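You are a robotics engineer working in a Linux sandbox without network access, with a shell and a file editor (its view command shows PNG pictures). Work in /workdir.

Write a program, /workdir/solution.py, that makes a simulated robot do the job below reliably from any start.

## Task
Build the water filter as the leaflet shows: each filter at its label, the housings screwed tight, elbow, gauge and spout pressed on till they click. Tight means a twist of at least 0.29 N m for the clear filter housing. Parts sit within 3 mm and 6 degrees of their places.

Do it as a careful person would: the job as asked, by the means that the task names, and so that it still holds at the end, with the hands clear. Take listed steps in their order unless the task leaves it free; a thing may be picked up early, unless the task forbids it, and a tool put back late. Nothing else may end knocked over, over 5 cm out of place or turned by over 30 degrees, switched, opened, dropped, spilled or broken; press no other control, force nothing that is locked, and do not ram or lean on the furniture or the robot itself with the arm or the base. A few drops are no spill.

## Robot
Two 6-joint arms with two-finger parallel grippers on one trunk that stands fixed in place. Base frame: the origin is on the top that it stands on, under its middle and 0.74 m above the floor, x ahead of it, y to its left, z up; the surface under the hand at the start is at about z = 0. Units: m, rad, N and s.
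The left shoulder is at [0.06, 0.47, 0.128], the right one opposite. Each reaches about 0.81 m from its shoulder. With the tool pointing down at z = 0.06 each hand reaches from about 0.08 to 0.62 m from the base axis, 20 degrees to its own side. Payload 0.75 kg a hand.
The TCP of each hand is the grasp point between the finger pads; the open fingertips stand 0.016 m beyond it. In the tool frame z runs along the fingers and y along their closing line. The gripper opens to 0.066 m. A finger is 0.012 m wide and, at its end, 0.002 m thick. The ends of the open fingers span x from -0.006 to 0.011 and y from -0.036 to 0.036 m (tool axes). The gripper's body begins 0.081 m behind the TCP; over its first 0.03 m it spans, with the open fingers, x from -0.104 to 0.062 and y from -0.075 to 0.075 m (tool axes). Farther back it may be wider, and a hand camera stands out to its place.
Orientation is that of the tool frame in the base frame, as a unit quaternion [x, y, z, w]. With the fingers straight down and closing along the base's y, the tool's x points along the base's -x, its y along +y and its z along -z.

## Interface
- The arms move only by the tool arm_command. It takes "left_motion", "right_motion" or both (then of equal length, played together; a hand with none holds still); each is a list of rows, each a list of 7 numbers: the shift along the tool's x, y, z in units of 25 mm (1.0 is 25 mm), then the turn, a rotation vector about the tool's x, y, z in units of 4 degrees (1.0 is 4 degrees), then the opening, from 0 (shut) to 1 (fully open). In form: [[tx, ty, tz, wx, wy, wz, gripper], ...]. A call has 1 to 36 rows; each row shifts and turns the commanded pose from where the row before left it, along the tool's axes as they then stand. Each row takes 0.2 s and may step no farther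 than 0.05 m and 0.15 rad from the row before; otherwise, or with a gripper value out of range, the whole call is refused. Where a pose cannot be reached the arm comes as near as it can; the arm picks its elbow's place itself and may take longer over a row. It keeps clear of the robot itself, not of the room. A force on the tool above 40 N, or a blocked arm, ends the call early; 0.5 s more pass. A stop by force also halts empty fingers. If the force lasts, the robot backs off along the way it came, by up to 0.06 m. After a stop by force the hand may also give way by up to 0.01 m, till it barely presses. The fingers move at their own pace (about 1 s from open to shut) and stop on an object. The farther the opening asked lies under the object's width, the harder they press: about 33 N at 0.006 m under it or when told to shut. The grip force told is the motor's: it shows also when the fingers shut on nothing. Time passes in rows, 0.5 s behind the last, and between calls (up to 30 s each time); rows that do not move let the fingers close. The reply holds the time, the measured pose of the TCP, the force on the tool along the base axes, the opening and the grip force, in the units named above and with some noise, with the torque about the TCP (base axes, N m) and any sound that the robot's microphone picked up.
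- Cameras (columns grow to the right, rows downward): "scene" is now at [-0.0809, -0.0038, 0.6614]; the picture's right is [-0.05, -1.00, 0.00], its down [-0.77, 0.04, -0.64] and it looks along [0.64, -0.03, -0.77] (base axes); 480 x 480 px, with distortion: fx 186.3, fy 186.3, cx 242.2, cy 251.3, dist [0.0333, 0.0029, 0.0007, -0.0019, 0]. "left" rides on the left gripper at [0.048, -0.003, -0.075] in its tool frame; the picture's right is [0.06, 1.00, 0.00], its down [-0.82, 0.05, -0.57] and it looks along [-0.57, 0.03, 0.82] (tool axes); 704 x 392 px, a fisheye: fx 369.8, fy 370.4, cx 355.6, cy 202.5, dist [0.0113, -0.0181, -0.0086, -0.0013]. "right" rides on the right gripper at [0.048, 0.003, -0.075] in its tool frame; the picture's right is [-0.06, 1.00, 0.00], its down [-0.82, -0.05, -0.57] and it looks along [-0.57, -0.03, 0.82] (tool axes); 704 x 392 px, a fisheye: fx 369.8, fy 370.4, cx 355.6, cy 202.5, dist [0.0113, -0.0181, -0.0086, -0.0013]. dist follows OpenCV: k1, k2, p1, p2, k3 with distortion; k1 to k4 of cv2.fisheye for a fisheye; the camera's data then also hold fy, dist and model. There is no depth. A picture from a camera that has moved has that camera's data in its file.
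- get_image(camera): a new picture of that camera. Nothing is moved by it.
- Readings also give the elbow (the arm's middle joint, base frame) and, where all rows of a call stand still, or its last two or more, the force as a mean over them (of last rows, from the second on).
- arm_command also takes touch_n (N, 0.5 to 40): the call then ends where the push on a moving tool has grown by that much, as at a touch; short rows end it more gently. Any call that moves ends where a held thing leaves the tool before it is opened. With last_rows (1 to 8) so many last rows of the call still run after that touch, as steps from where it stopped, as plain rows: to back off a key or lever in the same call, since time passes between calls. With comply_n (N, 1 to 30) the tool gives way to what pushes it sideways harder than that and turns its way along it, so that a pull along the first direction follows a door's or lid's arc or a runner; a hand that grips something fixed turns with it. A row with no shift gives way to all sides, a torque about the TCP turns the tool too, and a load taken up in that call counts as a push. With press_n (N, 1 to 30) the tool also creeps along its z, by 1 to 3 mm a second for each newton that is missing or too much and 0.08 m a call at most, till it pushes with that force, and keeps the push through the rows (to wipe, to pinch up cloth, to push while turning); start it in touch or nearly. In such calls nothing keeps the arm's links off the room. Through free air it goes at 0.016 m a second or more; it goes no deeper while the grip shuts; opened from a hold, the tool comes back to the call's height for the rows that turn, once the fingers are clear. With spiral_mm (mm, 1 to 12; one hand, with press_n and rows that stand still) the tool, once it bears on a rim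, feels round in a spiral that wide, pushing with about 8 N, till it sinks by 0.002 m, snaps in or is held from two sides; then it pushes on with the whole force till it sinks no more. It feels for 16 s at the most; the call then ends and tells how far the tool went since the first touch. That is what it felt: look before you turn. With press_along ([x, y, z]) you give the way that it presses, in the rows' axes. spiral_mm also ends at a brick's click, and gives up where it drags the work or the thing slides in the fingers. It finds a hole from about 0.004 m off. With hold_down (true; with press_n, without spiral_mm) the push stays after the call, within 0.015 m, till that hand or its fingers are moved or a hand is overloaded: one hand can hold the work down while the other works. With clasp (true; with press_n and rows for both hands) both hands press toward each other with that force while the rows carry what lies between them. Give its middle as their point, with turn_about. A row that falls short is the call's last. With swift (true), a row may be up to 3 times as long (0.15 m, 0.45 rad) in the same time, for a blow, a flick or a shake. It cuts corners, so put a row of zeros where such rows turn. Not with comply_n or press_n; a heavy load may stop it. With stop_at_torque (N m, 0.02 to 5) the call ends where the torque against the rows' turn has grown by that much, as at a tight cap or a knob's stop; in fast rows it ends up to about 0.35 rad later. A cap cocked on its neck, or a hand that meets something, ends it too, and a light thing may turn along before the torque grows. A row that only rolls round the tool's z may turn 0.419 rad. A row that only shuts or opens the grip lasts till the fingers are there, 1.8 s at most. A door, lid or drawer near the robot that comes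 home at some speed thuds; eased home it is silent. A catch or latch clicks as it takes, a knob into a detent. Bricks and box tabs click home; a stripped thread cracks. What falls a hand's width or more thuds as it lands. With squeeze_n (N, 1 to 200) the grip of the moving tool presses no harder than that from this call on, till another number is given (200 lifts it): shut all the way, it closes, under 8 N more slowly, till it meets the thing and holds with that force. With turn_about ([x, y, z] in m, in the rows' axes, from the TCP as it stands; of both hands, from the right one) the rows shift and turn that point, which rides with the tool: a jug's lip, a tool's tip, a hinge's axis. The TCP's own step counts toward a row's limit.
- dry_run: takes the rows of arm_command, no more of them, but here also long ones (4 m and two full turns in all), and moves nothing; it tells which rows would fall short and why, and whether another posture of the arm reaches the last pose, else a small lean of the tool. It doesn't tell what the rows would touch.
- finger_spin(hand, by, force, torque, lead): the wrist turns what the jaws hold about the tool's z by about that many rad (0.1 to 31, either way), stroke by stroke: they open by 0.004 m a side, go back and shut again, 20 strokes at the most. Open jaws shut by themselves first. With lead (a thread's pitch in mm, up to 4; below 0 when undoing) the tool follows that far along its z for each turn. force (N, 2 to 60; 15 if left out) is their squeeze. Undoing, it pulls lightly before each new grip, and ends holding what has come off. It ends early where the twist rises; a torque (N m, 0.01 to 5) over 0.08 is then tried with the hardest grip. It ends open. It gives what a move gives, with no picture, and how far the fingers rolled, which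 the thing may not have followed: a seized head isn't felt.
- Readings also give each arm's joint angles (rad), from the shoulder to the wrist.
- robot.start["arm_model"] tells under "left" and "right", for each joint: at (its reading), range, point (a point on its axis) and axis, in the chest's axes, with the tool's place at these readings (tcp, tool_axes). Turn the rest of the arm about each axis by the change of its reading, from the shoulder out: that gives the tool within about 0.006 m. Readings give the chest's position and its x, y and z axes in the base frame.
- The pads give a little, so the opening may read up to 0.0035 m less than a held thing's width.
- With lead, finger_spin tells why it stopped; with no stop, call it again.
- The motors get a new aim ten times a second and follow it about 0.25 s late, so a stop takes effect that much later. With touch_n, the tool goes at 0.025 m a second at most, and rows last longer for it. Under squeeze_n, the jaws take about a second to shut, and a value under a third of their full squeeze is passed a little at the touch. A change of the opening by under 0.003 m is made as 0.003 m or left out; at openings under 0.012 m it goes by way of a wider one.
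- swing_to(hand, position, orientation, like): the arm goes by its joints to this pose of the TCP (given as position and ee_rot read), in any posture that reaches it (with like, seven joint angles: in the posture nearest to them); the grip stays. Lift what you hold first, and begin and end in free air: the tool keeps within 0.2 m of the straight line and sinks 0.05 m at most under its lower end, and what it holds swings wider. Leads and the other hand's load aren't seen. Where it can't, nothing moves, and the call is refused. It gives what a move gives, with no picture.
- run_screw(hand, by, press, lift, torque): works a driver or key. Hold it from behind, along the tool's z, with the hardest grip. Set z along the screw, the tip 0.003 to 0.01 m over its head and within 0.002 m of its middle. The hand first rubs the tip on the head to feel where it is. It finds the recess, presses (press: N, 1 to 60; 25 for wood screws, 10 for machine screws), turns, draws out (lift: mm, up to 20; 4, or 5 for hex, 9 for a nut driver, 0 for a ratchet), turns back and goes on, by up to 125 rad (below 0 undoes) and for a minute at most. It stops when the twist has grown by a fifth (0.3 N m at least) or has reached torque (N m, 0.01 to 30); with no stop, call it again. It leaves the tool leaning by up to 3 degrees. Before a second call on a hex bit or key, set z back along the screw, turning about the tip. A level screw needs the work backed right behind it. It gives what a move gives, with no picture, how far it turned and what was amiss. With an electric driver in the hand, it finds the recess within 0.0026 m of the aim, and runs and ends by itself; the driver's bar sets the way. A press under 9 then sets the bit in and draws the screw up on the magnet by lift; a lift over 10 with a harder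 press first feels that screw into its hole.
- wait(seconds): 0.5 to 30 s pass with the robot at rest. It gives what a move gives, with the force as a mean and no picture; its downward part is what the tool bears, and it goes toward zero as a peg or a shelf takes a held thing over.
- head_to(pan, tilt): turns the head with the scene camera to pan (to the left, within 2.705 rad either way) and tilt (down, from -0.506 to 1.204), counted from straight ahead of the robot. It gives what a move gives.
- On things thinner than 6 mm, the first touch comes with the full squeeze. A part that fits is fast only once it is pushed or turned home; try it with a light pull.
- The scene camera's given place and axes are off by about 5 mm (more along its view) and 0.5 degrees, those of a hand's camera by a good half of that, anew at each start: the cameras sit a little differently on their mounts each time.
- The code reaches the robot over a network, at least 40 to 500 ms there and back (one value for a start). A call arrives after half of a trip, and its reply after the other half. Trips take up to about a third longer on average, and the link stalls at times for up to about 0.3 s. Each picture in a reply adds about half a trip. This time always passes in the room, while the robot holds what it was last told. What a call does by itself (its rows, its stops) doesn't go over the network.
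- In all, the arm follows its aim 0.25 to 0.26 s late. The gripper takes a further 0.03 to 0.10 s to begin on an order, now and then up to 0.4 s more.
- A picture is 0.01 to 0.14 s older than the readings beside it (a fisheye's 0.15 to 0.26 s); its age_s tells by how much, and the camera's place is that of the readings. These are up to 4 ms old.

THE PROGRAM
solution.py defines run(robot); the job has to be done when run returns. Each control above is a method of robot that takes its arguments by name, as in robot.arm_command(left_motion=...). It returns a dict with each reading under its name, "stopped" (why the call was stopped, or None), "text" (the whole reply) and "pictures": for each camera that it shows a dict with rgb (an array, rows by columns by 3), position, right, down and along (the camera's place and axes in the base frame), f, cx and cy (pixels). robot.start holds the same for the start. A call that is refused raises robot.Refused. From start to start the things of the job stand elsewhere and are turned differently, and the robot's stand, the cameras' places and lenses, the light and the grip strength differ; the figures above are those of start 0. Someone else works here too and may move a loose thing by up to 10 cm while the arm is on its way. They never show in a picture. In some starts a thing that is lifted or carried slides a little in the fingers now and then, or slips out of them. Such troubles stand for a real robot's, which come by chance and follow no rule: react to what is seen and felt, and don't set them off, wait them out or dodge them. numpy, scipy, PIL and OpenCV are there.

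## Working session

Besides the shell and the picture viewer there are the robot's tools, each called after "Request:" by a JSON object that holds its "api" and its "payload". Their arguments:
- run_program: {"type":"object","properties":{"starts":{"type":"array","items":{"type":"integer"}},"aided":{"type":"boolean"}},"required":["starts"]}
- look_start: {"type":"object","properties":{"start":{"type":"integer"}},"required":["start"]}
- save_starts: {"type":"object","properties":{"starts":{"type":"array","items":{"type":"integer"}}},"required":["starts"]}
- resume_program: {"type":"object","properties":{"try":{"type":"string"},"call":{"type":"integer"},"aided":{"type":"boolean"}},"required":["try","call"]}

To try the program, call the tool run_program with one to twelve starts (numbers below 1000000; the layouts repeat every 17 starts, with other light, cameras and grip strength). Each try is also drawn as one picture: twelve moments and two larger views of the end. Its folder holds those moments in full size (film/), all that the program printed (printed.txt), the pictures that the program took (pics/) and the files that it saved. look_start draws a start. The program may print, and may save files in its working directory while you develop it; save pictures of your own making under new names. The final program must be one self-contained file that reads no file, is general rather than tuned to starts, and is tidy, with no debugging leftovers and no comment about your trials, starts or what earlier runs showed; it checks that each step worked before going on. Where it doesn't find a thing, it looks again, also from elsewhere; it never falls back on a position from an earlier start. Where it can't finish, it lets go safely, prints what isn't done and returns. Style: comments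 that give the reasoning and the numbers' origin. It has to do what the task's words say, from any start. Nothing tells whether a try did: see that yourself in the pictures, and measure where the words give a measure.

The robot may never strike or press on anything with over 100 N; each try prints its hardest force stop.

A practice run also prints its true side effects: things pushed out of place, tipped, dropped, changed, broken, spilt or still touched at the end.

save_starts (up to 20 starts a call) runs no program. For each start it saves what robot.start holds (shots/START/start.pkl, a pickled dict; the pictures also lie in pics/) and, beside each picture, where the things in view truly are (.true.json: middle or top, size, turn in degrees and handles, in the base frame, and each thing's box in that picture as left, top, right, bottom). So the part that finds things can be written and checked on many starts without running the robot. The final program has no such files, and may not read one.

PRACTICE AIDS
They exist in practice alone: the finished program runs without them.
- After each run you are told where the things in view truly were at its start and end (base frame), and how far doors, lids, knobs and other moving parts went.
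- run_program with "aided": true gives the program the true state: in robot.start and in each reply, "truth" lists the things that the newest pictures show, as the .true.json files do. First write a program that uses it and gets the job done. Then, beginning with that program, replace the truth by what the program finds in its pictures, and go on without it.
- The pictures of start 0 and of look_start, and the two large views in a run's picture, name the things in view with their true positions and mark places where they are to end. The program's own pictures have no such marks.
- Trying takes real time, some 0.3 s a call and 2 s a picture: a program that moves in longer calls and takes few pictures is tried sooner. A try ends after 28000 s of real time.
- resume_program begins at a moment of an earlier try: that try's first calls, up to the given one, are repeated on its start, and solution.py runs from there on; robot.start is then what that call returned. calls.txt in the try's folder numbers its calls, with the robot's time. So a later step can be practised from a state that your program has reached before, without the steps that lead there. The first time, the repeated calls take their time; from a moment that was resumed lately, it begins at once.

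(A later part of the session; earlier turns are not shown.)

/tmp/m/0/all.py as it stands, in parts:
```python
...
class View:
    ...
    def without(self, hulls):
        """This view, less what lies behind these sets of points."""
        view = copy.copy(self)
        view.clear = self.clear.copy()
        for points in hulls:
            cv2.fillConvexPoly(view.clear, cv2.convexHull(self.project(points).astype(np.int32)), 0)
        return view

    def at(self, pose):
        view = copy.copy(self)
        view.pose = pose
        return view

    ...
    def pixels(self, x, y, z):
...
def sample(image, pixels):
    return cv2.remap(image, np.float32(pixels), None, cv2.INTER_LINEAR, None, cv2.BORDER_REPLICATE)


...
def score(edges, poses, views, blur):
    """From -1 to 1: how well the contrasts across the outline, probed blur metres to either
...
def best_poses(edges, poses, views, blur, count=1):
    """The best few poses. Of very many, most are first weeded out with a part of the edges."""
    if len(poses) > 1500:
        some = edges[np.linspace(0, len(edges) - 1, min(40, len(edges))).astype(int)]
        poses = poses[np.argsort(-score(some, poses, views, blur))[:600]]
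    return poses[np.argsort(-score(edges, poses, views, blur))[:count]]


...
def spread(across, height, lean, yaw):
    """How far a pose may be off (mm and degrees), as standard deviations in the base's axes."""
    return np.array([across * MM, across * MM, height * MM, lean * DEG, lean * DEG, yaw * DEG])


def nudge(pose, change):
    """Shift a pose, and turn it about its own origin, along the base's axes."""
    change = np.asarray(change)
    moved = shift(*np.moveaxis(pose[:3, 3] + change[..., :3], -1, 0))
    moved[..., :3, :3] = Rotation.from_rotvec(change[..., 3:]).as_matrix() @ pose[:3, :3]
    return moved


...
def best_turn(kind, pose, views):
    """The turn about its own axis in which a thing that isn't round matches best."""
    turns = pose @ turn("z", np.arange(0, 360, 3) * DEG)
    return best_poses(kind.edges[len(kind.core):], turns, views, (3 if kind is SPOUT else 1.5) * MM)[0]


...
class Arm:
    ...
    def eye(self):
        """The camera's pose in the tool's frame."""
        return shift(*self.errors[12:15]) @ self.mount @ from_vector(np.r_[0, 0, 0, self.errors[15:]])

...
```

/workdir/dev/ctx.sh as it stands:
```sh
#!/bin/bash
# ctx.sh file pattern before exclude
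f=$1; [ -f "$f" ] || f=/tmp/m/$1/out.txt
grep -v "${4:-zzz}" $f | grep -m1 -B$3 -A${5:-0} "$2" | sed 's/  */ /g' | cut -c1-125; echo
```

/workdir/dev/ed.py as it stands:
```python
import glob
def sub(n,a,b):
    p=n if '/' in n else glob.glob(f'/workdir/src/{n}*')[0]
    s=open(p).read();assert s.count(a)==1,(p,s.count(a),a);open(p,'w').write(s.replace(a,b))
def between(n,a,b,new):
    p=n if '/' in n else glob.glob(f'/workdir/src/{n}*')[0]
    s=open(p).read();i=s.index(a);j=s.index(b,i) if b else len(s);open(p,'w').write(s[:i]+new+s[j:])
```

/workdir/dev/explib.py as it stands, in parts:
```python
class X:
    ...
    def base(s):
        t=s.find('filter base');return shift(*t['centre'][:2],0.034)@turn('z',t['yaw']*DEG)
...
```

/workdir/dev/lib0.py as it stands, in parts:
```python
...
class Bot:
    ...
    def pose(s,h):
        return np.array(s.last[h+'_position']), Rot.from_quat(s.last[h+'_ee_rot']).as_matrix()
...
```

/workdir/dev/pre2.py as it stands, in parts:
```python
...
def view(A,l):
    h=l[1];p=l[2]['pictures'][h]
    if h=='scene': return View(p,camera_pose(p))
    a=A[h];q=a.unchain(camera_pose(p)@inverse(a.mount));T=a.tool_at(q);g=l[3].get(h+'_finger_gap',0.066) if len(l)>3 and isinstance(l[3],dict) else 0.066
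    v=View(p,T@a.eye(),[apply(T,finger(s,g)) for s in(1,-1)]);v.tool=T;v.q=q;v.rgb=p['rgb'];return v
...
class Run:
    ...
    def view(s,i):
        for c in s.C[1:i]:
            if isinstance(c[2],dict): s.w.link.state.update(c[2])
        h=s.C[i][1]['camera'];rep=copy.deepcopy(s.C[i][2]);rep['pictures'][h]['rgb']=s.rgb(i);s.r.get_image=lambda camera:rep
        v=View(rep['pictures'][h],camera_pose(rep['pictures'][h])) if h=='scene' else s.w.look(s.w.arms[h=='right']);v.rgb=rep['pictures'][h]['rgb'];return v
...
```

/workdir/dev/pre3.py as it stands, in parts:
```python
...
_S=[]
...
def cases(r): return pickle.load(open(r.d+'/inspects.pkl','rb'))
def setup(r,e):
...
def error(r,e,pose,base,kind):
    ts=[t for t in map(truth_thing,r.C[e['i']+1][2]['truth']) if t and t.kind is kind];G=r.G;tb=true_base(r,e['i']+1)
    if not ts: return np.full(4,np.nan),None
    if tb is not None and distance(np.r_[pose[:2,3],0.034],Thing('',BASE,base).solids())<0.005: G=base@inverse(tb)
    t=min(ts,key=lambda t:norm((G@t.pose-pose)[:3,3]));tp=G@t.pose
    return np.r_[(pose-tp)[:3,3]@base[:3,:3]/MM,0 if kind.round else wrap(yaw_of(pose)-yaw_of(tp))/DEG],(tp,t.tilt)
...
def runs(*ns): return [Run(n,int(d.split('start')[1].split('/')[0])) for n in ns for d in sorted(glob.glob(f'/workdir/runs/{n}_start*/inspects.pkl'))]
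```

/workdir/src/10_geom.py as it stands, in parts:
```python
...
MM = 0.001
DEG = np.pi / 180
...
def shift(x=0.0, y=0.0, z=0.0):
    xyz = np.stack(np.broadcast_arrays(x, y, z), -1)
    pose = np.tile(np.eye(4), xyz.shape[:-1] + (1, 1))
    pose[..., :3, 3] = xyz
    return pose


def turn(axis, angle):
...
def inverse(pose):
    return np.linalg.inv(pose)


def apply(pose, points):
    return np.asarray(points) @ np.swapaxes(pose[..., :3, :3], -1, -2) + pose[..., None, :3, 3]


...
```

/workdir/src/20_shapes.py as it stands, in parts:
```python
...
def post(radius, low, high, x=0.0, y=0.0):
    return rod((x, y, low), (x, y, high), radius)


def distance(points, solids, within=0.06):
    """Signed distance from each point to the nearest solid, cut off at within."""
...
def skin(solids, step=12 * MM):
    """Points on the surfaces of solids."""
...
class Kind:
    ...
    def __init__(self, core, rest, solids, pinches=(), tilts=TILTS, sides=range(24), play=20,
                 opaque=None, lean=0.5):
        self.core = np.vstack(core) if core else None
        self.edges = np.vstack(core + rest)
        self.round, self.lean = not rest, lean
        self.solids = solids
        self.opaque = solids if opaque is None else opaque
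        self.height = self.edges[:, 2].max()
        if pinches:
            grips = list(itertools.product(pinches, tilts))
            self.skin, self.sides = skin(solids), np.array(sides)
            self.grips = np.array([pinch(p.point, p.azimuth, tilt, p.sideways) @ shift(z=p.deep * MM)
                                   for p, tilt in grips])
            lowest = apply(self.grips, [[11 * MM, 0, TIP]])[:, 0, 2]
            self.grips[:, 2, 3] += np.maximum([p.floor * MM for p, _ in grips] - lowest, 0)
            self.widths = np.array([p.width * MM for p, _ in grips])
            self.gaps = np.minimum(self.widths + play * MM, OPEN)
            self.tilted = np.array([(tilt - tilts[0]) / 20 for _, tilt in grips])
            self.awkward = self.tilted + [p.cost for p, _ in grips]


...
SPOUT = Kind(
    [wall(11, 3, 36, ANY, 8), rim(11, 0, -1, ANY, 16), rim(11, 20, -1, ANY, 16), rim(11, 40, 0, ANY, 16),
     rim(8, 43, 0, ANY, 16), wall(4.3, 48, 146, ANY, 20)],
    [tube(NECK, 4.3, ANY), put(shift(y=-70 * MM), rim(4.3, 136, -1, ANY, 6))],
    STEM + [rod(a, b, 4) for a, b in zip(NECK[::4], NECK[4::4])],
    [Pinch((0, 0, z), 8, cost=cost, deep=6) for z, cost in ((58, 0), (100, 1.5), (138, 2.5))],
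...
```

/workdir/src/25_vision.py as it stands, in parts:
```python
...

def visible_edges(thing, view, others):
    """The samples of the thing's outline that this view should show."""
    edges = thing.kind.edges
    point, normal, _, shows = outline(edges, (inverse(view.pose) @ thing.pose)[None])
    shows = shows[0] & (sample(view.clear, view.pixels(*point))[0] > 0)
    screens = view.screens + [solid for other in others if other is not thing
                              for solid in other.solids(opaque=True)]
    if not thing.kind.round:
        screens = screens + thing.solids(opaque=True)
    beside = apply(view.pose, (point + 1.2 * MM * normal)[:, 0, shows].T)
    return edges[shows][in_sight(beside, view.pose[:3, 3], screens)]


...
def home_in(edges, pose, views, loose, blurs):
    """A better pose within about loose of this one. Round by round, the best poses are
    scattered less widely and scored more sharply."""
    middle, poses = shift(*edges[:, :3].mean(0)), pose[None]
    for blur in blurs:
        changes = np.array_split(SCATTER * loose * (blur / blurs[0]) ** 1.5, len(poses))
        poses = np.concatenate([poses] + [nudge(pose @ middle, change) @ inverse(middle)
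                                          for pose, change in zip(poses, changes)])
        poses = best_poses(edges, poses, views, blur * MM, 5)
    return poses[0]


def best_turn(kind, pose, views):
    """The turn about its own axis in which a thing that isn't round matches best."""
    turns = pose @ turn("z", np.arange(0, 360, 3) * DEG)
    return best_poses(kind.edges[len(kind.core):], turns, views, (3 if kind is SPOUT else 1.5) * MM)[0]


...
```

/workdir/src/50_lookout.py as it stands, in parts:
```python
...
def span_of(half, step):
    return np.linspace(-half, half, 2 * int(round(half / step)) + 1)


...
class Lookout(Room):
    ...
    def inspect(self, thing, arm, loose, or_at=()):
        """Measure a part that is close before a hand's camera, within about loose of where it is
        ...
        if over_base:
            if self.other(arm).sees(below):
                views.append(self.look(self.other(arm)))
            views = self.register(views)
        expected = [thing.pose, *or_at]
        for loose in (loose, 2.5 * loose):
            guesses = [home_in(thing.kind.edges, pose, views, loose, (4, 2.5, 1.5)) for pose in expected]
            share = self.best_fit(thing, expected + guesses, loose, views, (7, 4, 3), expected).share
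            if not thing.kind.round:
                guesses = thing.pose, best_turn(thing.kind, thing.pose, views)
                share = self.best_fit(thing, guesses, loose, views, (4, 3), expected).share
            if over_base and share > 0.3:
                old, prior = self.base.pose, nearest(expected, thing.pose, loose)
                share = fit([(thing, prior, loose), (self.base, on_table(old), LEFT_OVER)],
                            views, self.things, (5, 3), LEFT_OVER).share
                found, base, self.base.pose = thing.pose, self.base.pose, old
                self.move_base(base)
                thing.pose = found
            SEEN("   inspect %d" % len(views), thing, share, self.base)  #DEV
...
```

```bash
cd /workdir && tail -12 /tmp/m/0/out.txt | cut -c1-160; dev/ctx.sh 1 "didn't close" 8 register 3; export OMP_NUM_THREADS=1 OPENBLAS_NUM_THREADS=1; python3 dev/i1.py 019 spout | cut -c1-120; cat dev/i2.py dev/pre3.py
```

```text
                seat(PLATE)[:3, 3])
                ^^^^^^^^^^^^^^^^^^^
  File "/tmp/m/0/all.py", line 1524, in arrive
    self.go(arm, postures[0])
    ~~~~~~~^^^^^^^^^^^^^^^^^^
  File "/tmp/m/0/all.py", line 1030, in go
    path, arm.goal = self.route(arm, goal), goal
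                     ~~~~~~~~~~^^^^^^^^^^^
  File "/tmp/m/0/all.py", line 1006, in route
    room = np.minimum(room, distance(load, solids) + 12 * MM)
ValueError: operands could not be broadcast together with shapes (70,) (70,72) 

[42 97s] search ring 0.88 at [292.9 312.9 10.6] lean 0.3 ERR [-0.6 0.6 -1.4]
[42 97s] search ring 0.88 at [383.5 314. 10. ] lean 0.1 ERR [-0.1 0.9 -2. ]
[42 97s] search ring 0.88 at [474.4 314.7 9.8] lean 0.4 ERR [ 0.8 1. -2.2]
[42 97s] STEP ring 1 0
[42 97s] plan ring left grip 7 12 turn 2 [5.5 inf]
[44 102s] inspect 1 ring 0.92 at [291.8 312.8 11.2] lean 0.2 ERR [-1.7 0.5 -0.8]
[47 107s] creep [-0.8 0.2 1.1] sup 1.0 bend 1.73 [9. 5.]
[48 109s] gripped gap 0.0 0 [0 0 1]
[48 109s] TROUBLE the fingers didn't close on the ring
[48 109s] STEP ring 1 1
[51 114s] face left [60. 68. 1.] cost 1.0
[53 122s] face left [320. 68. 1.] cost 0.7

/019_start0 972 ('spout', 'tray') come_to 0.76 [-3.8  3.   0.3 30.6] tilt 4
019_start11 775 ('spout', 'base') press_on 0.48 [ 6.5 -0.9  0.3 -6.3] tilt 5
019_start11 779 ('spout', 'base') come_to 0.59 [-3.5  1.  -1.1  4.4] tilt 5
019_start11 803 ('spout', 'base') press_on 0.70 [ 3.7 -0.5 -1.1 -0.8] tilt 0
/019_start3 812 ('spout', 'tray') come_to 0.79 [ 1.7  0.9 -0.1  7.8] tilt 4
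/019_start6 954 ('spout', 'held') press_on 0.60 [-1.   0.4  1.1  3.2] tilt 4
/019_start6 979 ('spout', 'held') press_on 0.66 [ 3.  -0.  -0.2 -3. ] tilt 3
/019_start6 985 ('spout', 'held') press_on 0.79 [ 2.7  0.2  1.3 -3.6] tilt 3
/019_start6 1014 ('spout', 'base') press_on 0.63 [3.4 0.9 0.  5. ] tilt 5
('spout', 'base') 16 share [48. 67.] mean [ 0.8  0.2  0.2 -0.2] sd [2.6 0.9 1.3 2.4]
('spout', 'held') 28 share [57. 72.] mean [ 0.5 -0.6  1.2  0.7] sd [2.7 2.  1.  1.6]
('spout', 'tray') 4 share [68. 73.] mean [ 0.5  2.  -2.   4.3] sd [ 2.8  1.5  2.1 12.7]
exec(open('/workdir/dev/pre3.py').read())
ims=[];R={}
for s in sys.argv[1:]:
    n,st,i=s.split(':');r=R.setdefault((n,st),Run(n,int(st)));e=min(cases(r),key=lambda e:abs(e['i']-int(i)));w,t,a=setup(r,e);V=[];f0=fit
    def fit(sub,views,*x,**k):
        o=f0(sub,views,*x,**k);V[:]=[v.at(p) for v,p in zip(views,o[2])];return o
    try: w.inspect(t,a,e['loose'])
    except Trouble as x: print(x)
    fit=f0;print(s,_S[-1],error(r,e,t.pose,w.base.pose,t.kind)[0])
    ims+=[draw(v,[t],w.things,1.,(0,0,704,392)) if not os.environ.get('Z') else draw(v,[t],w.things,size=350) for v in V]
sheet(ims,4 if os.environ.get('Z') else 2)
exec(open('/workdir/dev/pre2.py').read());np.set_printoptions(precision=1)
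_S=[]
def SEEN(msg,thing,share=None,base=None): _S.append((msg,share))
def cases(r): return pickle.load(open(r.d+'/inspects.pkl','rb'))
def setup(r,e):
    w=r.w;T=w.things
    for c in r.C[1:e['i']+1]:
        if isinstance(c[2],dict): w.link.state.update(c[2])
    for t,p in zip(T,e['poses']): t.pose=p
    w.mounted={T[k] for k in e['mounted']};BASE.edges=np.vstack([BASE0,e['edges'][len(BASE0):]])
    for a,(E,h,H,g) in zip(w.arms,e['arms']): a.errors,a.held,a.hold,a.grip=E,None if h is None else T[h],H,g
    def get(camera):
        i=[i for i in range(e['i']+1,e['j']+1) if r.C[i][0]=='get_image' and r.C[i][1]['camera']==camera][0];rep=copy.deepcopy(r.C[i][2]);rep['pictures'][camera]['rgb']=r.rgb(i);return rep
    r.r.get_image=get
    for a in w.arms: a.sees=lambda p:e['j']-e['i']>1
    return w,T[e['thing']],w.arms[e['arm']]
def true_base(r,i):
    """the true base, its yaw refined from where the seated parts end"""
    B=lambda i:[t for t in map(truth_thing,r.C[i][2].get('truth',[])) if t and t.kind is BASE]
    if not hasattr(r,'fix'):
        seen={}
        for c in r.C[-60:]:
            for t in map(truth_thing,c[2].get('truth',[])):
                if t: seen[t.name,tuple((t.place[:2]/0.04).round())]=t
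        b=[t for t in seen.values() if t.kind is BASE][-1].pose;A=[[1,0,0],[0,1,0],[0,0,57]];y=[0,0,0];P=np.array(SOCKETS+NIPPLES)
        for t in seen.values():
            p=(inverse(b)@t.pose)[:3,3]/MM;k=norm(p[:2]-P).argmin()
            if t.kind in(HOUSING,ELBOW,GAUGE) and norm(p[:2]-P[k])<3 and p[2]<39: A+=[[1,0,-P[k,1]],[0,1,P[k,0]]];y+=list(p[:2]-P[k])
        x=np.linalg.lstsq(np.array(A,float),np.array(y),rcond=None)[0];r.fix=b,b@shift(*x[:2]*MM)@turn('z',x[2])
    b=B(i)
    if not b: return None
    return r.fix[1] if norm(b[0].place-r.fix[0][:3,3])<0.0015 else b[0].pose
def error(r,e,pose,base,kind):
    ts=[t for t in map(truth_thing,r.C[e['i']+1][2]['truth']) if t and t.kind is kind];G=r.G;tb=true_base(r,e['i']+1)
    if not ts: return np.full(4,np.nan),None
    if tb is not None and distance(np.r_[pose[:2,3],0.034],Thing('',BASE,base).solids())<0.005: G=base@inverse(tb)
    t=min(ts,key=lambda t:norm((G@t.pose-pose)[:3,3]));tp=G@t.pose
    return np.r_[(pose-tp)[:3,3]@base[:3,:3]/MM,0 if kind.round else wrap(yaw_of(pose)-yaw_of(tp))/DEG],(tp,t.tilt)
BASE0=BASE.edges
def runs(*ns): return [Run(n,int(d.split('start')[1].split('/')[0])) for n in ns for d in sorted(glob.glob(f'/workdir/runs/{n}_start*/inspects.pkl'))]
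```

```bash
cd /workdir && sed -i 's/zip(views,o\[2\])/zip(views,o.cameras)/' dev/i2.py && export OMP_NUM_THREADS=1 OPENBLAS_NUM_THREADS=1; python3 dev/i2.py 019:0:972 019:3:812 019:11:775; grep -h "search spout" runs/019_start*/out.txt runs/018_start*/out.txt | cut -c1-110
```

```text
019:0:972 ('   inspect 1', np.float64(0.7615384615384615)) [-3.8  3.   0.3 30.6]
019:3:812 ('   inspect 1', np.float64(0.7931034482758621)) [ 1.7  0.9 -0.1  7.8]
019:11:775 ('   inspect 2', np.float64(0.6135458167330677)) [-0.2 -2.3 -3.4  1.6]
[35 69s] search spout 0.53 at [ 464.  -426.7    1. ] lean 3.5 yaw 98.7 ERR [ 3.5 -1.9 -3.3] 0.7 tilt 3
[35 73s] search spout 0.47 at [ 428.3 -364.6    1.4] lean 2.8 yaw 88.3 ERR [ 0.1 -1.2 -2.9] -1.5 tilt 3
[35 78s] search spout 0.47 at [ 390.6 -428.5    2.3] lean 3.0 yaw 93.4 ERR [-0.8  0.6 -2. ] 0.6 tilt 3
[35 71s] search spout 0.46 at [ 455.4 -367.3    1.9] lean 3.3 yaw 92.8 ERR [ 2.1 -1.2 -2.4] 0.8 tilt 3
[35 68s] search spout 0.63 at [ 462.1 -424.9    2.6] lean 2.3 yaw 102.7 ERR [ 3.3  0.5 -1.7] 4.8 tilt 3
[35 74s] search spout 0.54 at [ 444.7 -380.2    1.6] lean 0.2 yaw 90.2 ERR [ 4.2  2.  -2.7] 0.9 tilt 3
[35 90s] search spout 0.64 at [ 426.9 -366.2    3.2] lean 0.8 yaw 88.8 ERR [ 0.2 -0.1 -1.8] 0.3 tilt 4
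[35 70s] search spout 0.74 at [ 443.6 -419.8    1.7] lean 2.0 yaw 90.0 ERR [-1.2 -1.9 -2.6] 0.2 tilt 3
[35 79s] search spout 0.35 at [ 246.5 -287.7    3.4] lean 2.5 yaw 6.1 ERR [-175.    90.5   -0.9] -87.4 tilt 3
[41 91s] search spout 0.33 at [ 342.6 -410.4   -0.3] lean 1.5 yaw -123.7 ERR [-78.9 -32.3  -4.6] 142.8 tilt 3
[47 106s] search spout 0.46 at [ 271.8 -231.4    2.1] lean 0.1 yaw 161.5 ERR [-149.7  146.7   -2.2] 68.0 tilt 
[35 73s] search spout 0.61 at [ 456.4 -375.1    1.1] lean 0.3 yaw 90.5 ERR [-0.6 -2.  -3.2] -1.2 tilt 3
[35 78s] search spout 0.62 at [ 391.9 -431.1    3.1] lean 1.6 yaw 93.1 ERR [ 0.2 -1.6 -1.2] 0.3 tilt 3
[35 81s] search spout 0.31 at [ 284.3 -362.7    2.2] lean 0.8 yaw -56.2 ERR [-157.     0.1   -2.1] -146.7 tilt
[41 94s] search spout 0.55 at [ 438.7 -364.9    3.1] lean 1.9 yaw 91.4 ERR [-2.7 -2.  -1.2] 0.9 tilt 3
[35 73s] search spout 0.57 at [ 393.4 -366.7    1. ] lean 0.8 yaw 87.8 ERR [ 5.1 -0.4 -3.3] -1.7 tilt 3
[35 73s] search spout 0.56 at [ 444.5 -378.7    2.4] lean 0.3 yaw 90.8 ERR [-0.3  0.3 -1.9] -2.7 tilt 3
[35 78s] search spout 0.31 at [ 334.9 -317.4    3.4] lean 0.3 yaw -26.7 ERR [-93.   19.3  -0.9] -114.8 tilt 3
[41 90s] search spout 0.65 at [ 421.8 -337.4    2.9] lean 2.8 yaw 86.2 ERR [-6.2 -0.7 -1.4] -1.9 tilt 3
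[35 70s] search spout 0.46 at [ 397.8 -370.9    3. ] lean 0.5 yaw 97.5 ERR [-0.5  0.8 -1.3] 2.9 tilt 3
```

View /tmp/a.png

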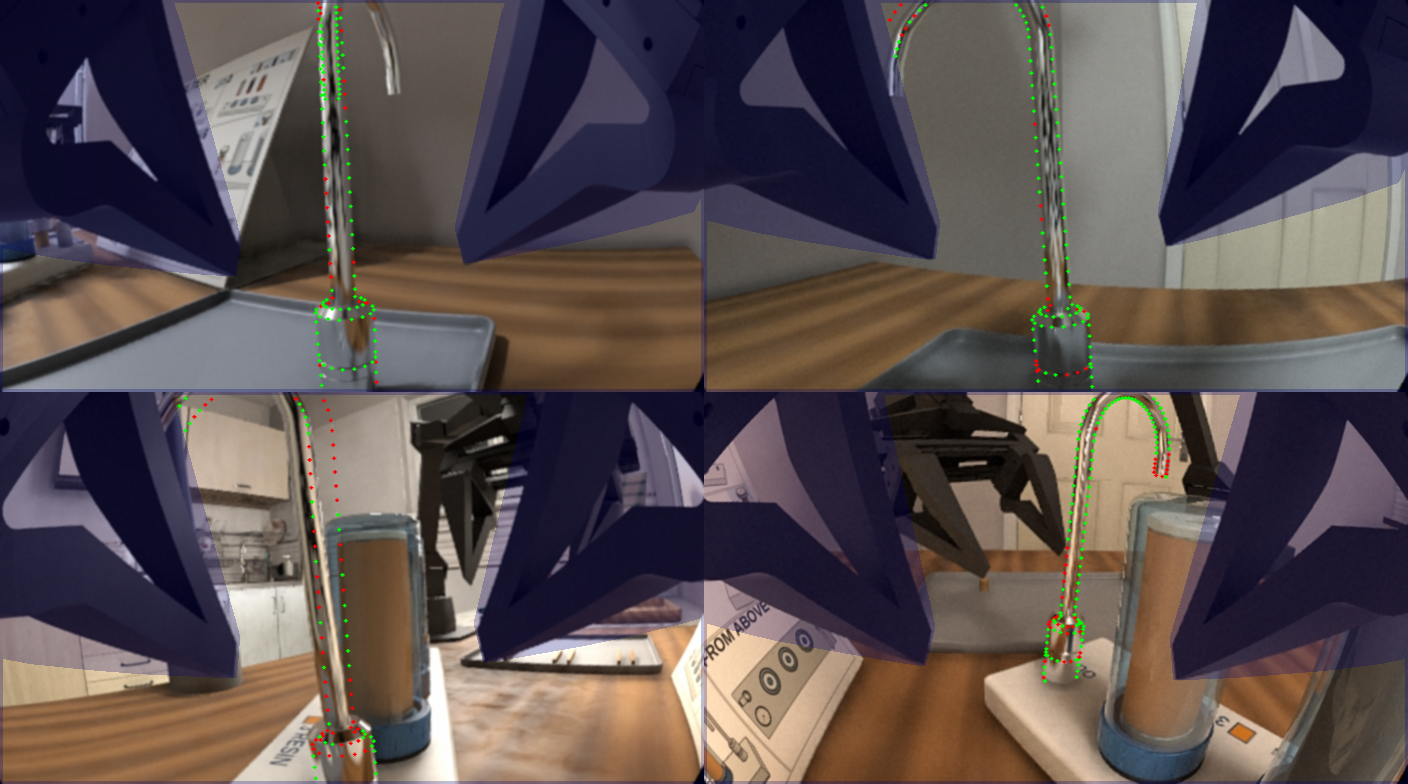

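```bash
cd /workdir && cat > /tmp/e42.py <<'E'
exec(open('dev/ed.py').read())
sub('40','distance(load, solids) + 12','distance(load, solids).min(1) + 12')
sub('25','''def visible_edges(''','''def off_stem(kind, pose, view):
    """The spout's shiny stem is full of edges, which a neck laid over it would take for its own."""
    return view.without([apply(pose, skin([post(8, 0, 170)]))]) if kind is SPOUT else view


def visible_edges(''')
sub('25','''    shows = shows[0] & (sample(view.clear, view.pixels(*point))[0] > 0)
''','''    pixels, core = view.pixels(*point), len(thing.kind.core)
    shows = shows[0] & (sample(view.clear, pixels)[0] > 0)
    shows[core:] &= sample(off_stem(thing.kind, thing.pose, view).clear, pixels)[0, core:] > 0
''')
sub('25','''    return best_poses(kind.edges[len(kind.core):], turns''','''    views = [off_stem(kind, pose, view) for view in views]
    return best_poses(kind.edges[len(kind.core):], turns''')
sub('20','''        self.core = np.vstack(core) if core else None
        self.edges = np.vstack(core + rest)
''','''        self.edges = np.vstack(core + rest)
        self.core = self.edges[:sum(map(len, core))]
''')
E
python3 /tmp/e42.py; export OMP_NUM_THREADS=1 OPENBLAS_NUM_THREADS=1; python3 dev/i1.py 019 spout | cut -c1-120
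cat > dev/i4.py <<'E'
# start the inspect from a wrong turn: does it come back?
exec(open('/workdir/dev/pre3.py').read())
rows={};rng=np.random.default_rng(0)
for r in runs(*sys.argv[1].split(',')):
    for e in cases(r):
        if e['name'] not in sys.argv[2] or e['caller'] in('deliver','inspect_load','set_down'): continue
        for d in(8,15,30):
            w,t,a=setup(r,e);_S.clear()
            if t not in w.mounted: break
            er=error(r,e,t.pose,w.base.pose,t.kind)[0];t.pose=shift(z=-er[2]*MM)@t.pose@turn('z',(d*rng.choice([-1,1])-er[3])*DEG)
            try: w.inspect(t,a,spread(2,2,2,3) if a.held is t else spread(2,2,3.5,3))
            except Trouble as x: print(r.st,e['i'],x);continue
            err,tr=error(r,e,t.pose,w.base.pose,t.kind);rows.setdefault((t.name,a.held is t,d),[]).append(err[3])
            if abs(err[3])>4: print(r.st,e['i'],t.name,a.held is t,d,'%.2f'%_S[-1][1],err)
for k,v in sorted(rows.items()): print(k,len(v),np.percentile(np.abs(v),[50,90,100]))
E
python3 dev/i4.py 019 spout,elbow,gauge | cut -c1-100
```

```text
019_start11 775 ('spout', 'base') press_on 0.47 [ 6.9 -0.4  0.6 -3.6] tilt 5
019_start11 779 ('spout', 'base') come_to 0.62 [-3.   1.  -0.9  4.1] tilt 5
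019_start11 803 ('spout', 'base') press_on 0.69 [ 3.6 -0.5 -1.3 -0.9] tilt 0
/019_start3 812 ('spout', 'tray') come_to 0.76 [1.  0.7 0.4 6.1] tilt 4
/019_start6 954 ('spout', 'held') press_on 0.63 [-0.9  0.4  1.3  3.5] tilt 4
/019_start6 1014 ('spout', 'base') press_on 0.63 [3.5 0.9 0.1 4.4] tilt 5
('spout', 'base') 16 share [47. 69.] mean [ 0.7  0.5  0.4 -0.2] sd [2.9 1.2 1.3 2. ]
('spout', 'held') 28 share [57. 71.] mean [ 0.5 -0.5  1.2  1. ] sd [2.7 2.  1.  1.3]
('spout', 'tray') 4 share [68. 73.] mean [0.2 1.8 0.2 1.3] sd [2.5 1.5 1.8 2.9]
0 785 elbow False 15 0.62 [-0.   0.6  1.4 -6.1]
0 785 elbow False 30 0.51 [  0.    0.6   1.2 -31.7]
0 804 elbow True 15 0.57 [ 0.3 -0.2  1.2 -6.6]
0 804 the elbow isn't where it should be
0 809 elbow False 15 0.61 [-0.2  0.5  1.   4.5]
0 809 elbow False 30 0.52 [-0.2  0.7  1.  29.5]
0 813 elbow False 8 0.54 [-0.   0.9  0.6  4.7]
0 813 elbow False 15 0.54 [ 1.3  2.4  1.1 12.2]
0 813 elbow False 30 0.44 [ 1.   2.6  0.1 24.8]
0 822 elbow True 8 0.55 [0.  0.2 0.3 4. ]
0 822 elbow True 15 0.55 [-0.1 -0.   0.2  8.6]
0 822 elbow True 30 0.50 [ 0.1  0.2  0.5 31.9]
0 827 elbow False 15 0.58 [0.5 0.5 0.9 8.6]
0 827 elbow False 30 0.50 [  0.3   0.7   1.1 -22.3]
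0 831 elbow False 8 0.64 [ 0.6 -0.8  0.8  6.9]
0 831 elbow False 15 0.54 [ 0.4 -0.7  0.5 14.6]
0 831 elbow False 30 0.44 [ -0.9   0.9   1.  -29.3]
0 840 elbow True 8 0.50 [ -0.8  -0.9   1.7 -10.1]
0 840 elbow True 15 0.51 [-0.4  0.2  0.6 10.8]
0 840 elbow True 30 0.44 [-1.  -0.6  1.  31. ]
0 843 elbow True 8 0.51 [-0.5 -1.2  1.4 -9.4]
0 843 elbow True 15 0.45 [-0.2 -0.4  0.7 14.3]
0 843 elbow True 30 0.44 [-0.2 -1.8  0.9 27.3]
0 861 elbow False 30 0.50 [ 0.1 -0.7  2.2 25.2]
0 876 elbow False 30 0.44 [  0.4  -0.5   0.8 -32.6]
0 947 gauge False 30 0.71 [  0.2  -0.4   0.5 -27.5]
0 1003 spout False 30 0.72 [-1.6 -0.6  1.7 34.8]
0 1008 spout False 8 0.56 [-1.3 -0.5  0.7  6.4]
0 1008 spout False 30 0.59 [-4.2  3.1  1.1 -6.7]
0 1015 spout True 15 0.63 [-1.6 -0.9  0.7 10.5]
0 1015 spout True 30 0.59 [-1.   0.2  0.4 28.3]
0 1018 spout True 8 0.64 [-2.3 -1.1 -3.2  4.2]
0 1018 spout True 15 0.53 [-2.  -0.   0.6 17.8]
0 1018 spout True 30 0.62 [-2.6 -0.9  0.9 28.5]
0 1029 spout False 15 0.62 [ 1.3  0.1 -1.7 11. ]
0 1029 spout False 30 0.69 [-0.4 -0.6  2.3 -5.1]
11 643 elbow False 30 0.58 [ 0.3  0.8  1.  -5.1]
11 652 elbow True 8 0.46 [ 0.1  0.6  0.8 -8.6]
11 652 elbow True 15 0.46 [  0.3  -0.3   1.2 -17.3]
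11 652 elbow True 30 0.43 [-0.2  0.6  0.8 29.7]
11 664 elbow False 15 0.62 [ 0.6  1.   1.  -6.7]
11 664 elbow False 30 0.53 [-1.3  0.2  0.2  9.4]
11 775 spout False 8 0.57 [-0.6 -1.9  1.8 -6.2]
11 775 spout False 15 0.59 [-0.2 -2.7  1.9  9.1]
11 779 spout False 8 0.65 [-0.8 -2.7  1.2 -8.8]
11 779 spout False 15 0.54 [ 1.9 -5.2  1.  17.2]
11 779 spout False 30 0.52 [ 3.4 -4.4  0.7  8.5]
11 788 spout True 8 0.62 [ 2.3 -0.8  1.7 -8.9]
11 788 spout True 15 0.63 [ 2.3 -0.7  1.7 -9.6]
11 788 spout True 30 0.59 [  2.1  -0.9   1.8 -22.2]
11 791 spout True 30 0.51 [ 0.7  0.5  1.9 32. ]
11 803 spout False 15 0.60 [ 1.4 -1.   1.7 -9.5]
3 699 elbow False 15 0.62 [ 0.4 -0.3  1.  -8.9]
3 699 elbow False 30 0.54 [  0.5  -0.9   1.1 -29.3]
3 703 elbow False 15 0.55 [ 0.3  0.6  0.7 -5. ]
3 713 elbow True 8 0.47 [ 0.1  0.1  1.  -4.6]
3 713 elbow True 15 0.59 [ 0.  -0.3  0.5 15.6]
3 713 elbow True 30 0.55 [ -0.1   0.7   1.9 -25.8]
3 716 elbow True 15 0.46 [ 0.1 -0.2  0.1 12.9]
3 716 elbow True 30 0.45 [-2.2 -1.4  1.6 29.4]
3 726 elbow False 15 0.52 [-0.  -0.2  0.9  7.1]
3 726 elbow False 30 0.48 [  0.1  -0.1   1.  -30. ]
3 770 gauge False 30 0.68 [-0.1 -0.9  1.  12.2]
3 787 gauge False 30 0.75 [ 0.3  0.4  0.7 27.4]
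3 799 gauge True 30 0.71 [  0.1  -0.7   0.9 -26.7]
3 840 spout False 8 0.59 [-2.8 -2.6 -2.9  4.4]
3 840 spout False 15 0.54 [-4.2 -5.6 -1.1  7. ]
3 840 spout False 30 0.79 [-0.7 -0.8  2.3 30.4]
3 844 spout False 8 0.67 [-0.8 -1.3  2.1 -5.1]
3 844 spout False 30 0.68 [ -1.2  -1.9   2.2 -34.1]
3 855 spout True 30 0.64 [ -2.8  -3.8   2.7 -37.3]
3 858 spout True 30 0.70 [-0.8 -2.8  2.1  6. ]
3 864 spout True 30 0.68 [ -0.8  -1.4   2.8 -38.4]
3 874 spout False 15 0.61 [1.1 0.5 1.8 9.6]
3 874 spout False 30 0.57 [  0.1  -0.8   1.7 -17.2]
6 755 elbow False 15 0.58 [ 0.1 -0.6  0.8 -8. ]
6 755 elbow False 30 0.53 [ -0.   -0.4   0.6 -10. ]
6 759 elbow False 15 0.51 [ -2.4  -0.9   1.5 -11.4]
6 759 elbow False 30 0.60 [-0.1 -0.8  1.  30.1]
6 770 elbow True 8 0.59 [-1.5 -0.9  0.5 -6.2]
6 770 elbow True 15 0.55 [ -1.1  -0.8   0.3 -13.4]
6 770 elbow True 30 0.46 [ -0.6  -0.8   0.1 -28.5]
6 783 elbow False 15 0.51 [-0.2 -0.5  1.3 21.2]
6 783 elbow False 30 0.48 [ -3.3  -2.3  -0.1 -11.3]
6 799 elbow False 15 0.62 [ 0.2  0.2  1.  -4.4]
6 799 elbow False 30 0.50 [ 0.2 -0.1  1.  34.6]
6 939 spout False 30 0.60 [ 3.2  1.8 -0.8 29. ]
6 943 spout False 15 0.64 [ 0.3 -0.4  2.  17.3]
6 951 spout True 8 0.63 [-0.3  0.1  0.5 -5.4]
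6 951 spout True 15 0.69 [-0.4 -0.2  2.2 -9.3]
6 951 spout True 30 0.68 [ -0.4  -0.4   2.2 -26.8]
6 954 spout True 8 0.74 [-0.6  0.6  2.9  5. ]
6 954 spout True 15 0.61 [-1.   0.8  2.6  8.3]
6 954 spout True 30 0.58 [ -0.9   0.9   2.7 -31. ]
6 957 spout True 8 0.57 [-0.8  1.7 -0.5  4.8]
6 957 spout True 15 0.54 [-0.9  2.1 -0.5 11.9]
6 957 spout True 30 0.56 [ -0.9   1.9  -0.5 -29.8]
6 967 spout False 8 0.55 [ 0.2  0.5  0.8 -6.6]
6 967 spout False 15 0.58 [ 0.1  0.2  0.7 14.1]
6 967 spout False 30 0.51 [ 0.7  4.6  2.2 31.4]
6 972 spout False 8 0.70 [ 1.6 -0.   1.3 -6. ]
6 972 spout False 15 0.54 [  2.3  -0.4   0.8 -11.4]
6 972 spout False 30 0.67 [ 0.5  0.5  1.5 30.3]
6 979 spout True 8 0.64 [ 2.6  0.5 -0.2  5.5]
6 979 spout True 15 0.75 [  1.6   0.5   1.6 -13.6]
6 979 spout True 30 0.62 [ 2.9  0.6 -1.5 25.9]
6 981 spout True 8 0.73 [1.8 1.  1.5 4.3]
6 981 spout True 15 0.73 [  1.7   0.7   1.6 -13.5]
6 981 spout True 30 0.70 [ 1.7  0.9  1.5 28.8]
6 983 spout True 8 0.67 [ 2.7  0.5 -1.6  6.4]
6 983 spout True 15 0.76 [  1.5   1.4   1.6 -13.6]
6 983 spout True 30 0.64 [ 2.9  0.  -0.3 29.2]
6 985 spout True 8 0.75 [2.2 0.6 1.5 4.4]
6 985 spout True 15 0.77 [  1.5   1.4   1.6 -13.1]
6 985 spout True 30 0.71 [  2.6   0.3   1.5 -22.2]
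6 990 spout False 8 0.68 [ 4.6  0.5  0.4 -7.2]
6 990 spout False 15 0.63 [ 7.1  1.5  0.4 13.8]
6 990 spout False 30 0.65 [  4.1   0.8   0.8 -26.5]
6 994 spout False 8 0.70 [ 3.8 -0.4  0.6  9.3]
6 994 spout False 15 0.71 [ 3.8 -0.5  0.6 15.6]
6 994 spout False 30 0.68 [ 4.  -0.3  0.2 25.9]
6 1004 spout True 8 0.72 [ 3.4  0.6  1.6 -7. ]
6 1004 spout True 15 0.67 [ 3.   1.   1.6 -9.4]
6 1004 spout True 30 0.64 [  3.    1.4   1.6 -16.7]
6 1006 spout True 15 0.70 [ 4.6  0.5  1.7 14.2]
6 1006 spout True 30 0.47 [  2.8   1.    0.6 -26.9]
6 1008 spout True 8 0.60 [5.  1.9 1.3 7.9]
6 1008 spout True 15 0.58 [  4.    1.2  -1.3 -11.4]
6 1008 spout True 30 0.55 [  2.    0.9   1.4 -22.2]
6 1014 spout False 8 0.64 [ 3.   0.8  1.5 -4.7]
6 1014 spout False 15 0.69 [3.6 1.  1.2 9.9]
6 1014 spout False 30 0.65 [ 3.3  0.7  1.5 30.7]
('elbow', False, 8) 20 [0.7 3.1 6.9]
('elbow', False, 15) 20 [ 5.5 12.5 21.2]
('elbow', False, 30) 20 [23.6 31.8 34.6]
('elbow', True, 8) 8 [ 5.4  9.6 10.1]
('elbow', True, 15) 8 [13.1 16.1 17.3]
('elbow', True, 30) 7 [29.4 31.3 31.9]
('gauge', False, 8) 14 [0.3 0.6 1.9]
('gauge', False, 15) 14 [0.4 0.8 4. ]
('gauge', False, 30) 14 [ 0.8 22.8 27.5]
('gauge', True, 8) 6 [0.1 0.3 0.3]
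('gauge', True, 15) 6 [0.  0.2 0.3]
('gauge', True, 30) 6 [ 0.4 13.6 26.7]
('spout', False, 8) 16 [4.9 8.  9.3]
('spout', False, 15) 16 [ 9.7 16.4 17.3]
('spout', False, 30) 16 [26.2 32.8 34.8]
('spout', True, 8) 18 [4.3 7.2 8.9]
('spout', True, 15) 18 [10.  13.8 17.8]
('spout', True, 30) 18 [27.6 33.6 38.4]
```

```bash
cd /workdir && export OMP_NUM_THREADS=1 OPENBLAS_NUM_THREADS=1; cat > dev/i5.py <<'E'
# evidence against the turn, for mounted fittings
exec(open('/workdir/dev/pre3.py').read())
D=np.arange(-30,31,5);np.set_printoptions(formatter={'float':lambda x:'%3.0f'%x})
for r in runs(*sys.argv[1].split(',')):
    for e in cases(r):
        if e['name'] not in sys.argv[2] or e['caller'] in('deliver','inspect_load','set_down'): continue
        w,t,a=setup(r,e);_S.clear()
        if t not in w.mounted or (a.held is t)!=(sys.argv[3]=='1'): continue
        V=[];f0=fit
        def fit(sub,views,*x,**k):
            o=f0(sub,views,*x,**k);V[:]=[v.at(p) for v,p in zip(views,o.cameras)];return o
        er=error(r,e,t.pose,w.base.pose,t.kind)[0];t.pose=shift(z=-er[2]*MM)@t.pose@turn('z',-er[3]*DEG)
        w.inspect(t,a,spread(2,2,3.5,2));fit=f0
        P=t.pose@turn('z',-error(r,e,t.pose,w.base.pose,t.kind)[0][3]*DEG);ev=[];ys=[]
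        for d in D:
            t.pose=P@turn('z',d*DEG);ev.append(fit([(t,t.pose,spread(.3,.3,.3,.3))],V,w.things,(3,),spread(.1,.1,.02,.02)).evidence)
        sc=score(t.kind.edges[len(t.kind.core):],P@turn('z',D*DEG),[off_stem(t.kind,P,v) for v in V],1.0*MM)
        print('%2d %4d'%(r.st,e['i']),len(V),np.array(ev)-min(ev),sc*100.)
E
python3 dev/i5.py 019 elbow 0; python3 dev/i5.py 019 elbow 1; Z=1 python3 dev/i2.py 019:0:785 019:0:831 019:0:876 019:11:652 019:3:726 019:6:759 >/dev/null
```

```text
 0  781 2 [  7  12  15   6  12   8  36   6   8   2   2   0  10] [  5   6   8  -3  -3  13  23  14   6   2   3   9  13]
 0  785 2 [  8   6  12   4   9  23  36  18   2   1   0   2   8] [ -9  -1  11  22  29  42  31  23  12  18  19  20  16]
 0  809 2 [  2   1   4   0   7  11  26  14   7  10   3   4   2] [  6   5   9  14  16  28  40  35  20  18  18  15   5]
 0  813 2 [ 10   4   4   0  14  16  22  16   8  12   7   2   4] [  5   8  15  25  39  45  50  47  34  26  24  14  -0]
 0  827 2 [  4   0  14  10  13  12  24  15  12  11  12   6  10] [  3  -2   4  11  17  24  26  23  13   4   6  10   8]
 0  831 2 [  0   4  12  14  12  20  36  24  22  20  20   8  15] [  9   4   6   7   9  14  14   5  -4 -12  -1   1  -3]
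 0  857 2 [  2   3   5   0   0  17  32  15   2   9   4   4   2] [  3   5   5   9  10  16  17   3 -10  -4   4   3   2]
 0  861 2 [  0   2   5  10  18  19  42  20  16  15  12   8  12] [ -2  -2  -2  -5  -8  -4   3   2  -8  -1   8   2   1]
 0  876 2 [  6   4   0   4  19  18  46  24  15  11   9  13  16] [  0   1  -1  -3  -4  -7  -2  -0  -8  -0   7   4   2]
11  639 2 [  8   2   0   7   7  29  48  16  12  13  15   5   9] [ -8  -8   8   9  10  25  33  23  12   7   3  -1  -7]
11  643 2 [  8   0   4   4   4  15  34  21  12   6   1   8   1] [ -5   1  11  10  12  24  30  24  12  11   9   2  -6]
11  664 2 [  9   6   5   4   7  25  36  28  16  12   0  10  10] [  3   8  10   9  12  29  32  23  12   9   2  -5 -10]
 3  699 2 [  8   4   8  14  22  13  28  11   0   6   7   6   8] [  3   4  -0   3   4   4 -11   3   4   4   3   4  -4]
 3  703 2 [  2  10  12   8   8  22  44  16   0   4   2   2   2] [ -1  -1  -5   4  12   9  19  10  -8  -2   4   7   7]
 3  726 2 [ 17  22  15   5  13  22  24  22  16   6   4   4   0] [ -2   5   6   7   1   7  13  18   8   3  -3  -5  -0]
 6  755 2 [  6   0   4   3  10  22  32  16   6  12  18  14   9] [ -0   4   9  10  14  26  31  28  24  18   7  -2  -3]
 6  759 2 [  7   2   4   4   4  10  37  21  12   0   8  13  15] [  2   2   3  12  18  22  17  11   2  -2  -0   2   5]
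 6  779 2 [  0   5   9   5   7  20  36  24  14  14  11  12  12] [  7   2  -5  -2  -1  16  23  10  -0   4  11  12  11]
 6  783 2 [  6  12  12   8  12  22  38  16   6  13  15   1   0] [  2  -1  -1   1   7  13  19   3   4   8  12  13  17]
 6  799 2 [  0   2   6   5   8  26  29  16   8  11  13   4   0] [  1   0   1  -0   6  16  21   7   3   8  12  16  14]
 0  804 2 [  2   0   5   4  10  20  32  22  12   2   6   2   4] [ 10   6   4   7   6  13  13  12  12  13  11   7   0]
 0  822 2 [  0   4  12   9   9  15  26  12   4   8   2   4  10] [  9   7  11  13  13  10  13  12  -2 -17 -13  -5   3]
 0  840 2 [  0   2   4   6  17  20  14   6  10  10  12  14  12] [  6  -5 -10 -15  -4 -13  -8   2   7  -1   2  -1   3]
 0  843 2 [  2   0   4   8  15  14   8  10   4   8   6   9  10] [  5  -5 -11 -12   0 -22 -10   5   5  -6   5  -7   0]
11  652 2 [  0   7   4   1   5   9  22  10   7   5   2   1   0] [  2   6   3  -2  -2   7  11   8   6   9   8   3  -1]
 3  713 2 [  8  11   9   4   6   4  21  14  10  10   6   6   0] [  5  11  17   9   1   9   2  -5   0   3  -9 -15  -4]
 3  716 2 [  6   8  10   4   5  10  22  14  12  12   0   0   0] [  8   9  14   5   1   7   3  -0   4   3  -6  -9  -1]
 6  770 2 [  8   0   4  13  14  11  18  12   8   9   4  12   8] [ -4 -11  -7  -4   3  14  13  13   9   6   3   8   2]
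```

View /tmp/a.png

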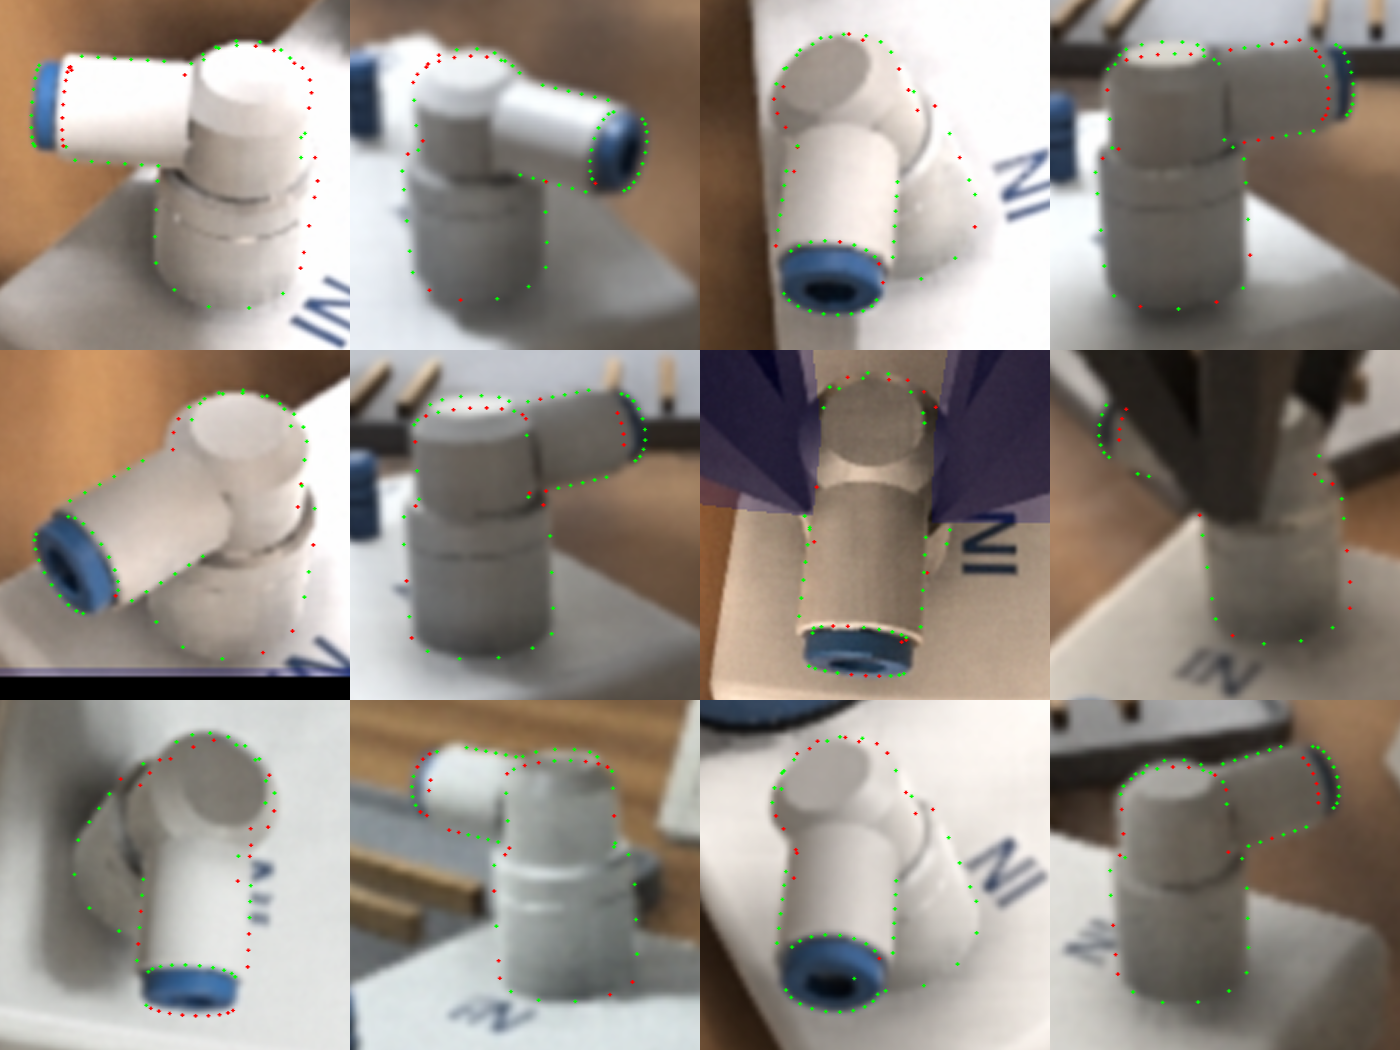

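```bash
cd /workdir && export OMP_NUM_THREADS=1 OPENBLAS_NUM_THREADS=1; cat > /tmp/e43.py <<'E'
exec(open('dev/ed.py').read())
sub('25','''    middle, poses = shift(*edges[:, :3].mean(0)), pose[None]
    for blur in blurs:''','''    pivot, poses = np.eye(4), pose[None]
    for blur in blurs:''')
sub('25','''[nudge(pose @ middle, change) @ inverse(middle)''','''[nudge(pose @ pivot, change) @ inverse(pivot)''')
sub('25','''        poses = best_poses(edges, poses, views, blur * MM, 5)
''','''        pivot, poses = shift(*edges[:, :3].mean(0)), best_poses(edges, poses, views, blur * MM, 5)
''')
sub('50','''            if not thing.kind.round:
                guesses = thing.pose, best_turn(thing.kind, thing.pose, views)
''','''            if not thing.kind.round:                   # a fit finds its turn only from 4 degrees off
                loose = loose * [1, 1, 1, 1, 1, 3]
                guesses = [best_turn(thing.kind, thing.pose, views),
                           *thing.pose @ turn("z", span_of(30, 5) * DEG)]
''')
sub('dev/i4.py',"if abs(err[3])>4: print","if abs(err[3])>4 and os.environ.get('V'): print")
sub('dev/i4.py',"for d in(8,15,30):","for d in(0,8,15,30):")
E
python3 /tmp/e43.py; (time python3 dev/i4.py 019 spout > /tmp/o1) 2>&1 | grep real & python3 dev/i4.py 019 elbow,gauge | cut -c1-100; wait; cat /tmp/o1
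```

```text
real	0m44.342s
('elbow', False, 0) 20 [0.6 1.3 1.9]
('elbow', False, 8) 20 [0.6 1.2 2. ]
('elbow', False, 15) 20 [0.6 1.6 2.5]
('elbow', False, 30) 20 [0.8 4.2 9. ]
('elbow', True, 0) 8 [ 0.7 11.8 14.8]
('elbow', True, 8) 8 [ 2.1 10.4 13.5]
('elbow', True, 15) 8 [1.1 4.6 9.7]
('elbow', True, 30) 8 [ 1.3 14.1 30.6]
('gauge', False, 0) 14 [0.3 0.5 0.6]
('gauge', False, 8) 14 [0.3 0.5 0.8]
('gauge', False, 15) 14 [0.2 0.4 0.5]
('gauge', False, 30) 14 [0.2 0.4 1.2]
('gauge', True, 0) 6 [0.2 0.2 0.2]
('gauge', True, 8) 6 [0.2 0.2 0.2]
('gauge', True, 15) 6 [0.1 0.2 0.2]
('gauge', True, 30) 6 [0.1 0.2 0.2]
('spout', False, 0) 16 [ 0.8 11.7 11.9]
('spout', False, 8) 16 [3.7 7.5 8.3]
('spout', False, 15) 16 [ 1.  11.6 20.8]
('spout', False, 30) 16 [ 3.2 15.1 38.7]
('spout', True, 0) 18 [ 1.5  7.9 12.6]
('spout', True, 8) 18 [ 2.2  8.5 12.1]
('spout', True, 15) 18 [ 2.3 13.  25.2]
('spout', True, 30) 18 [ 9.1 37.7 40.7]
```

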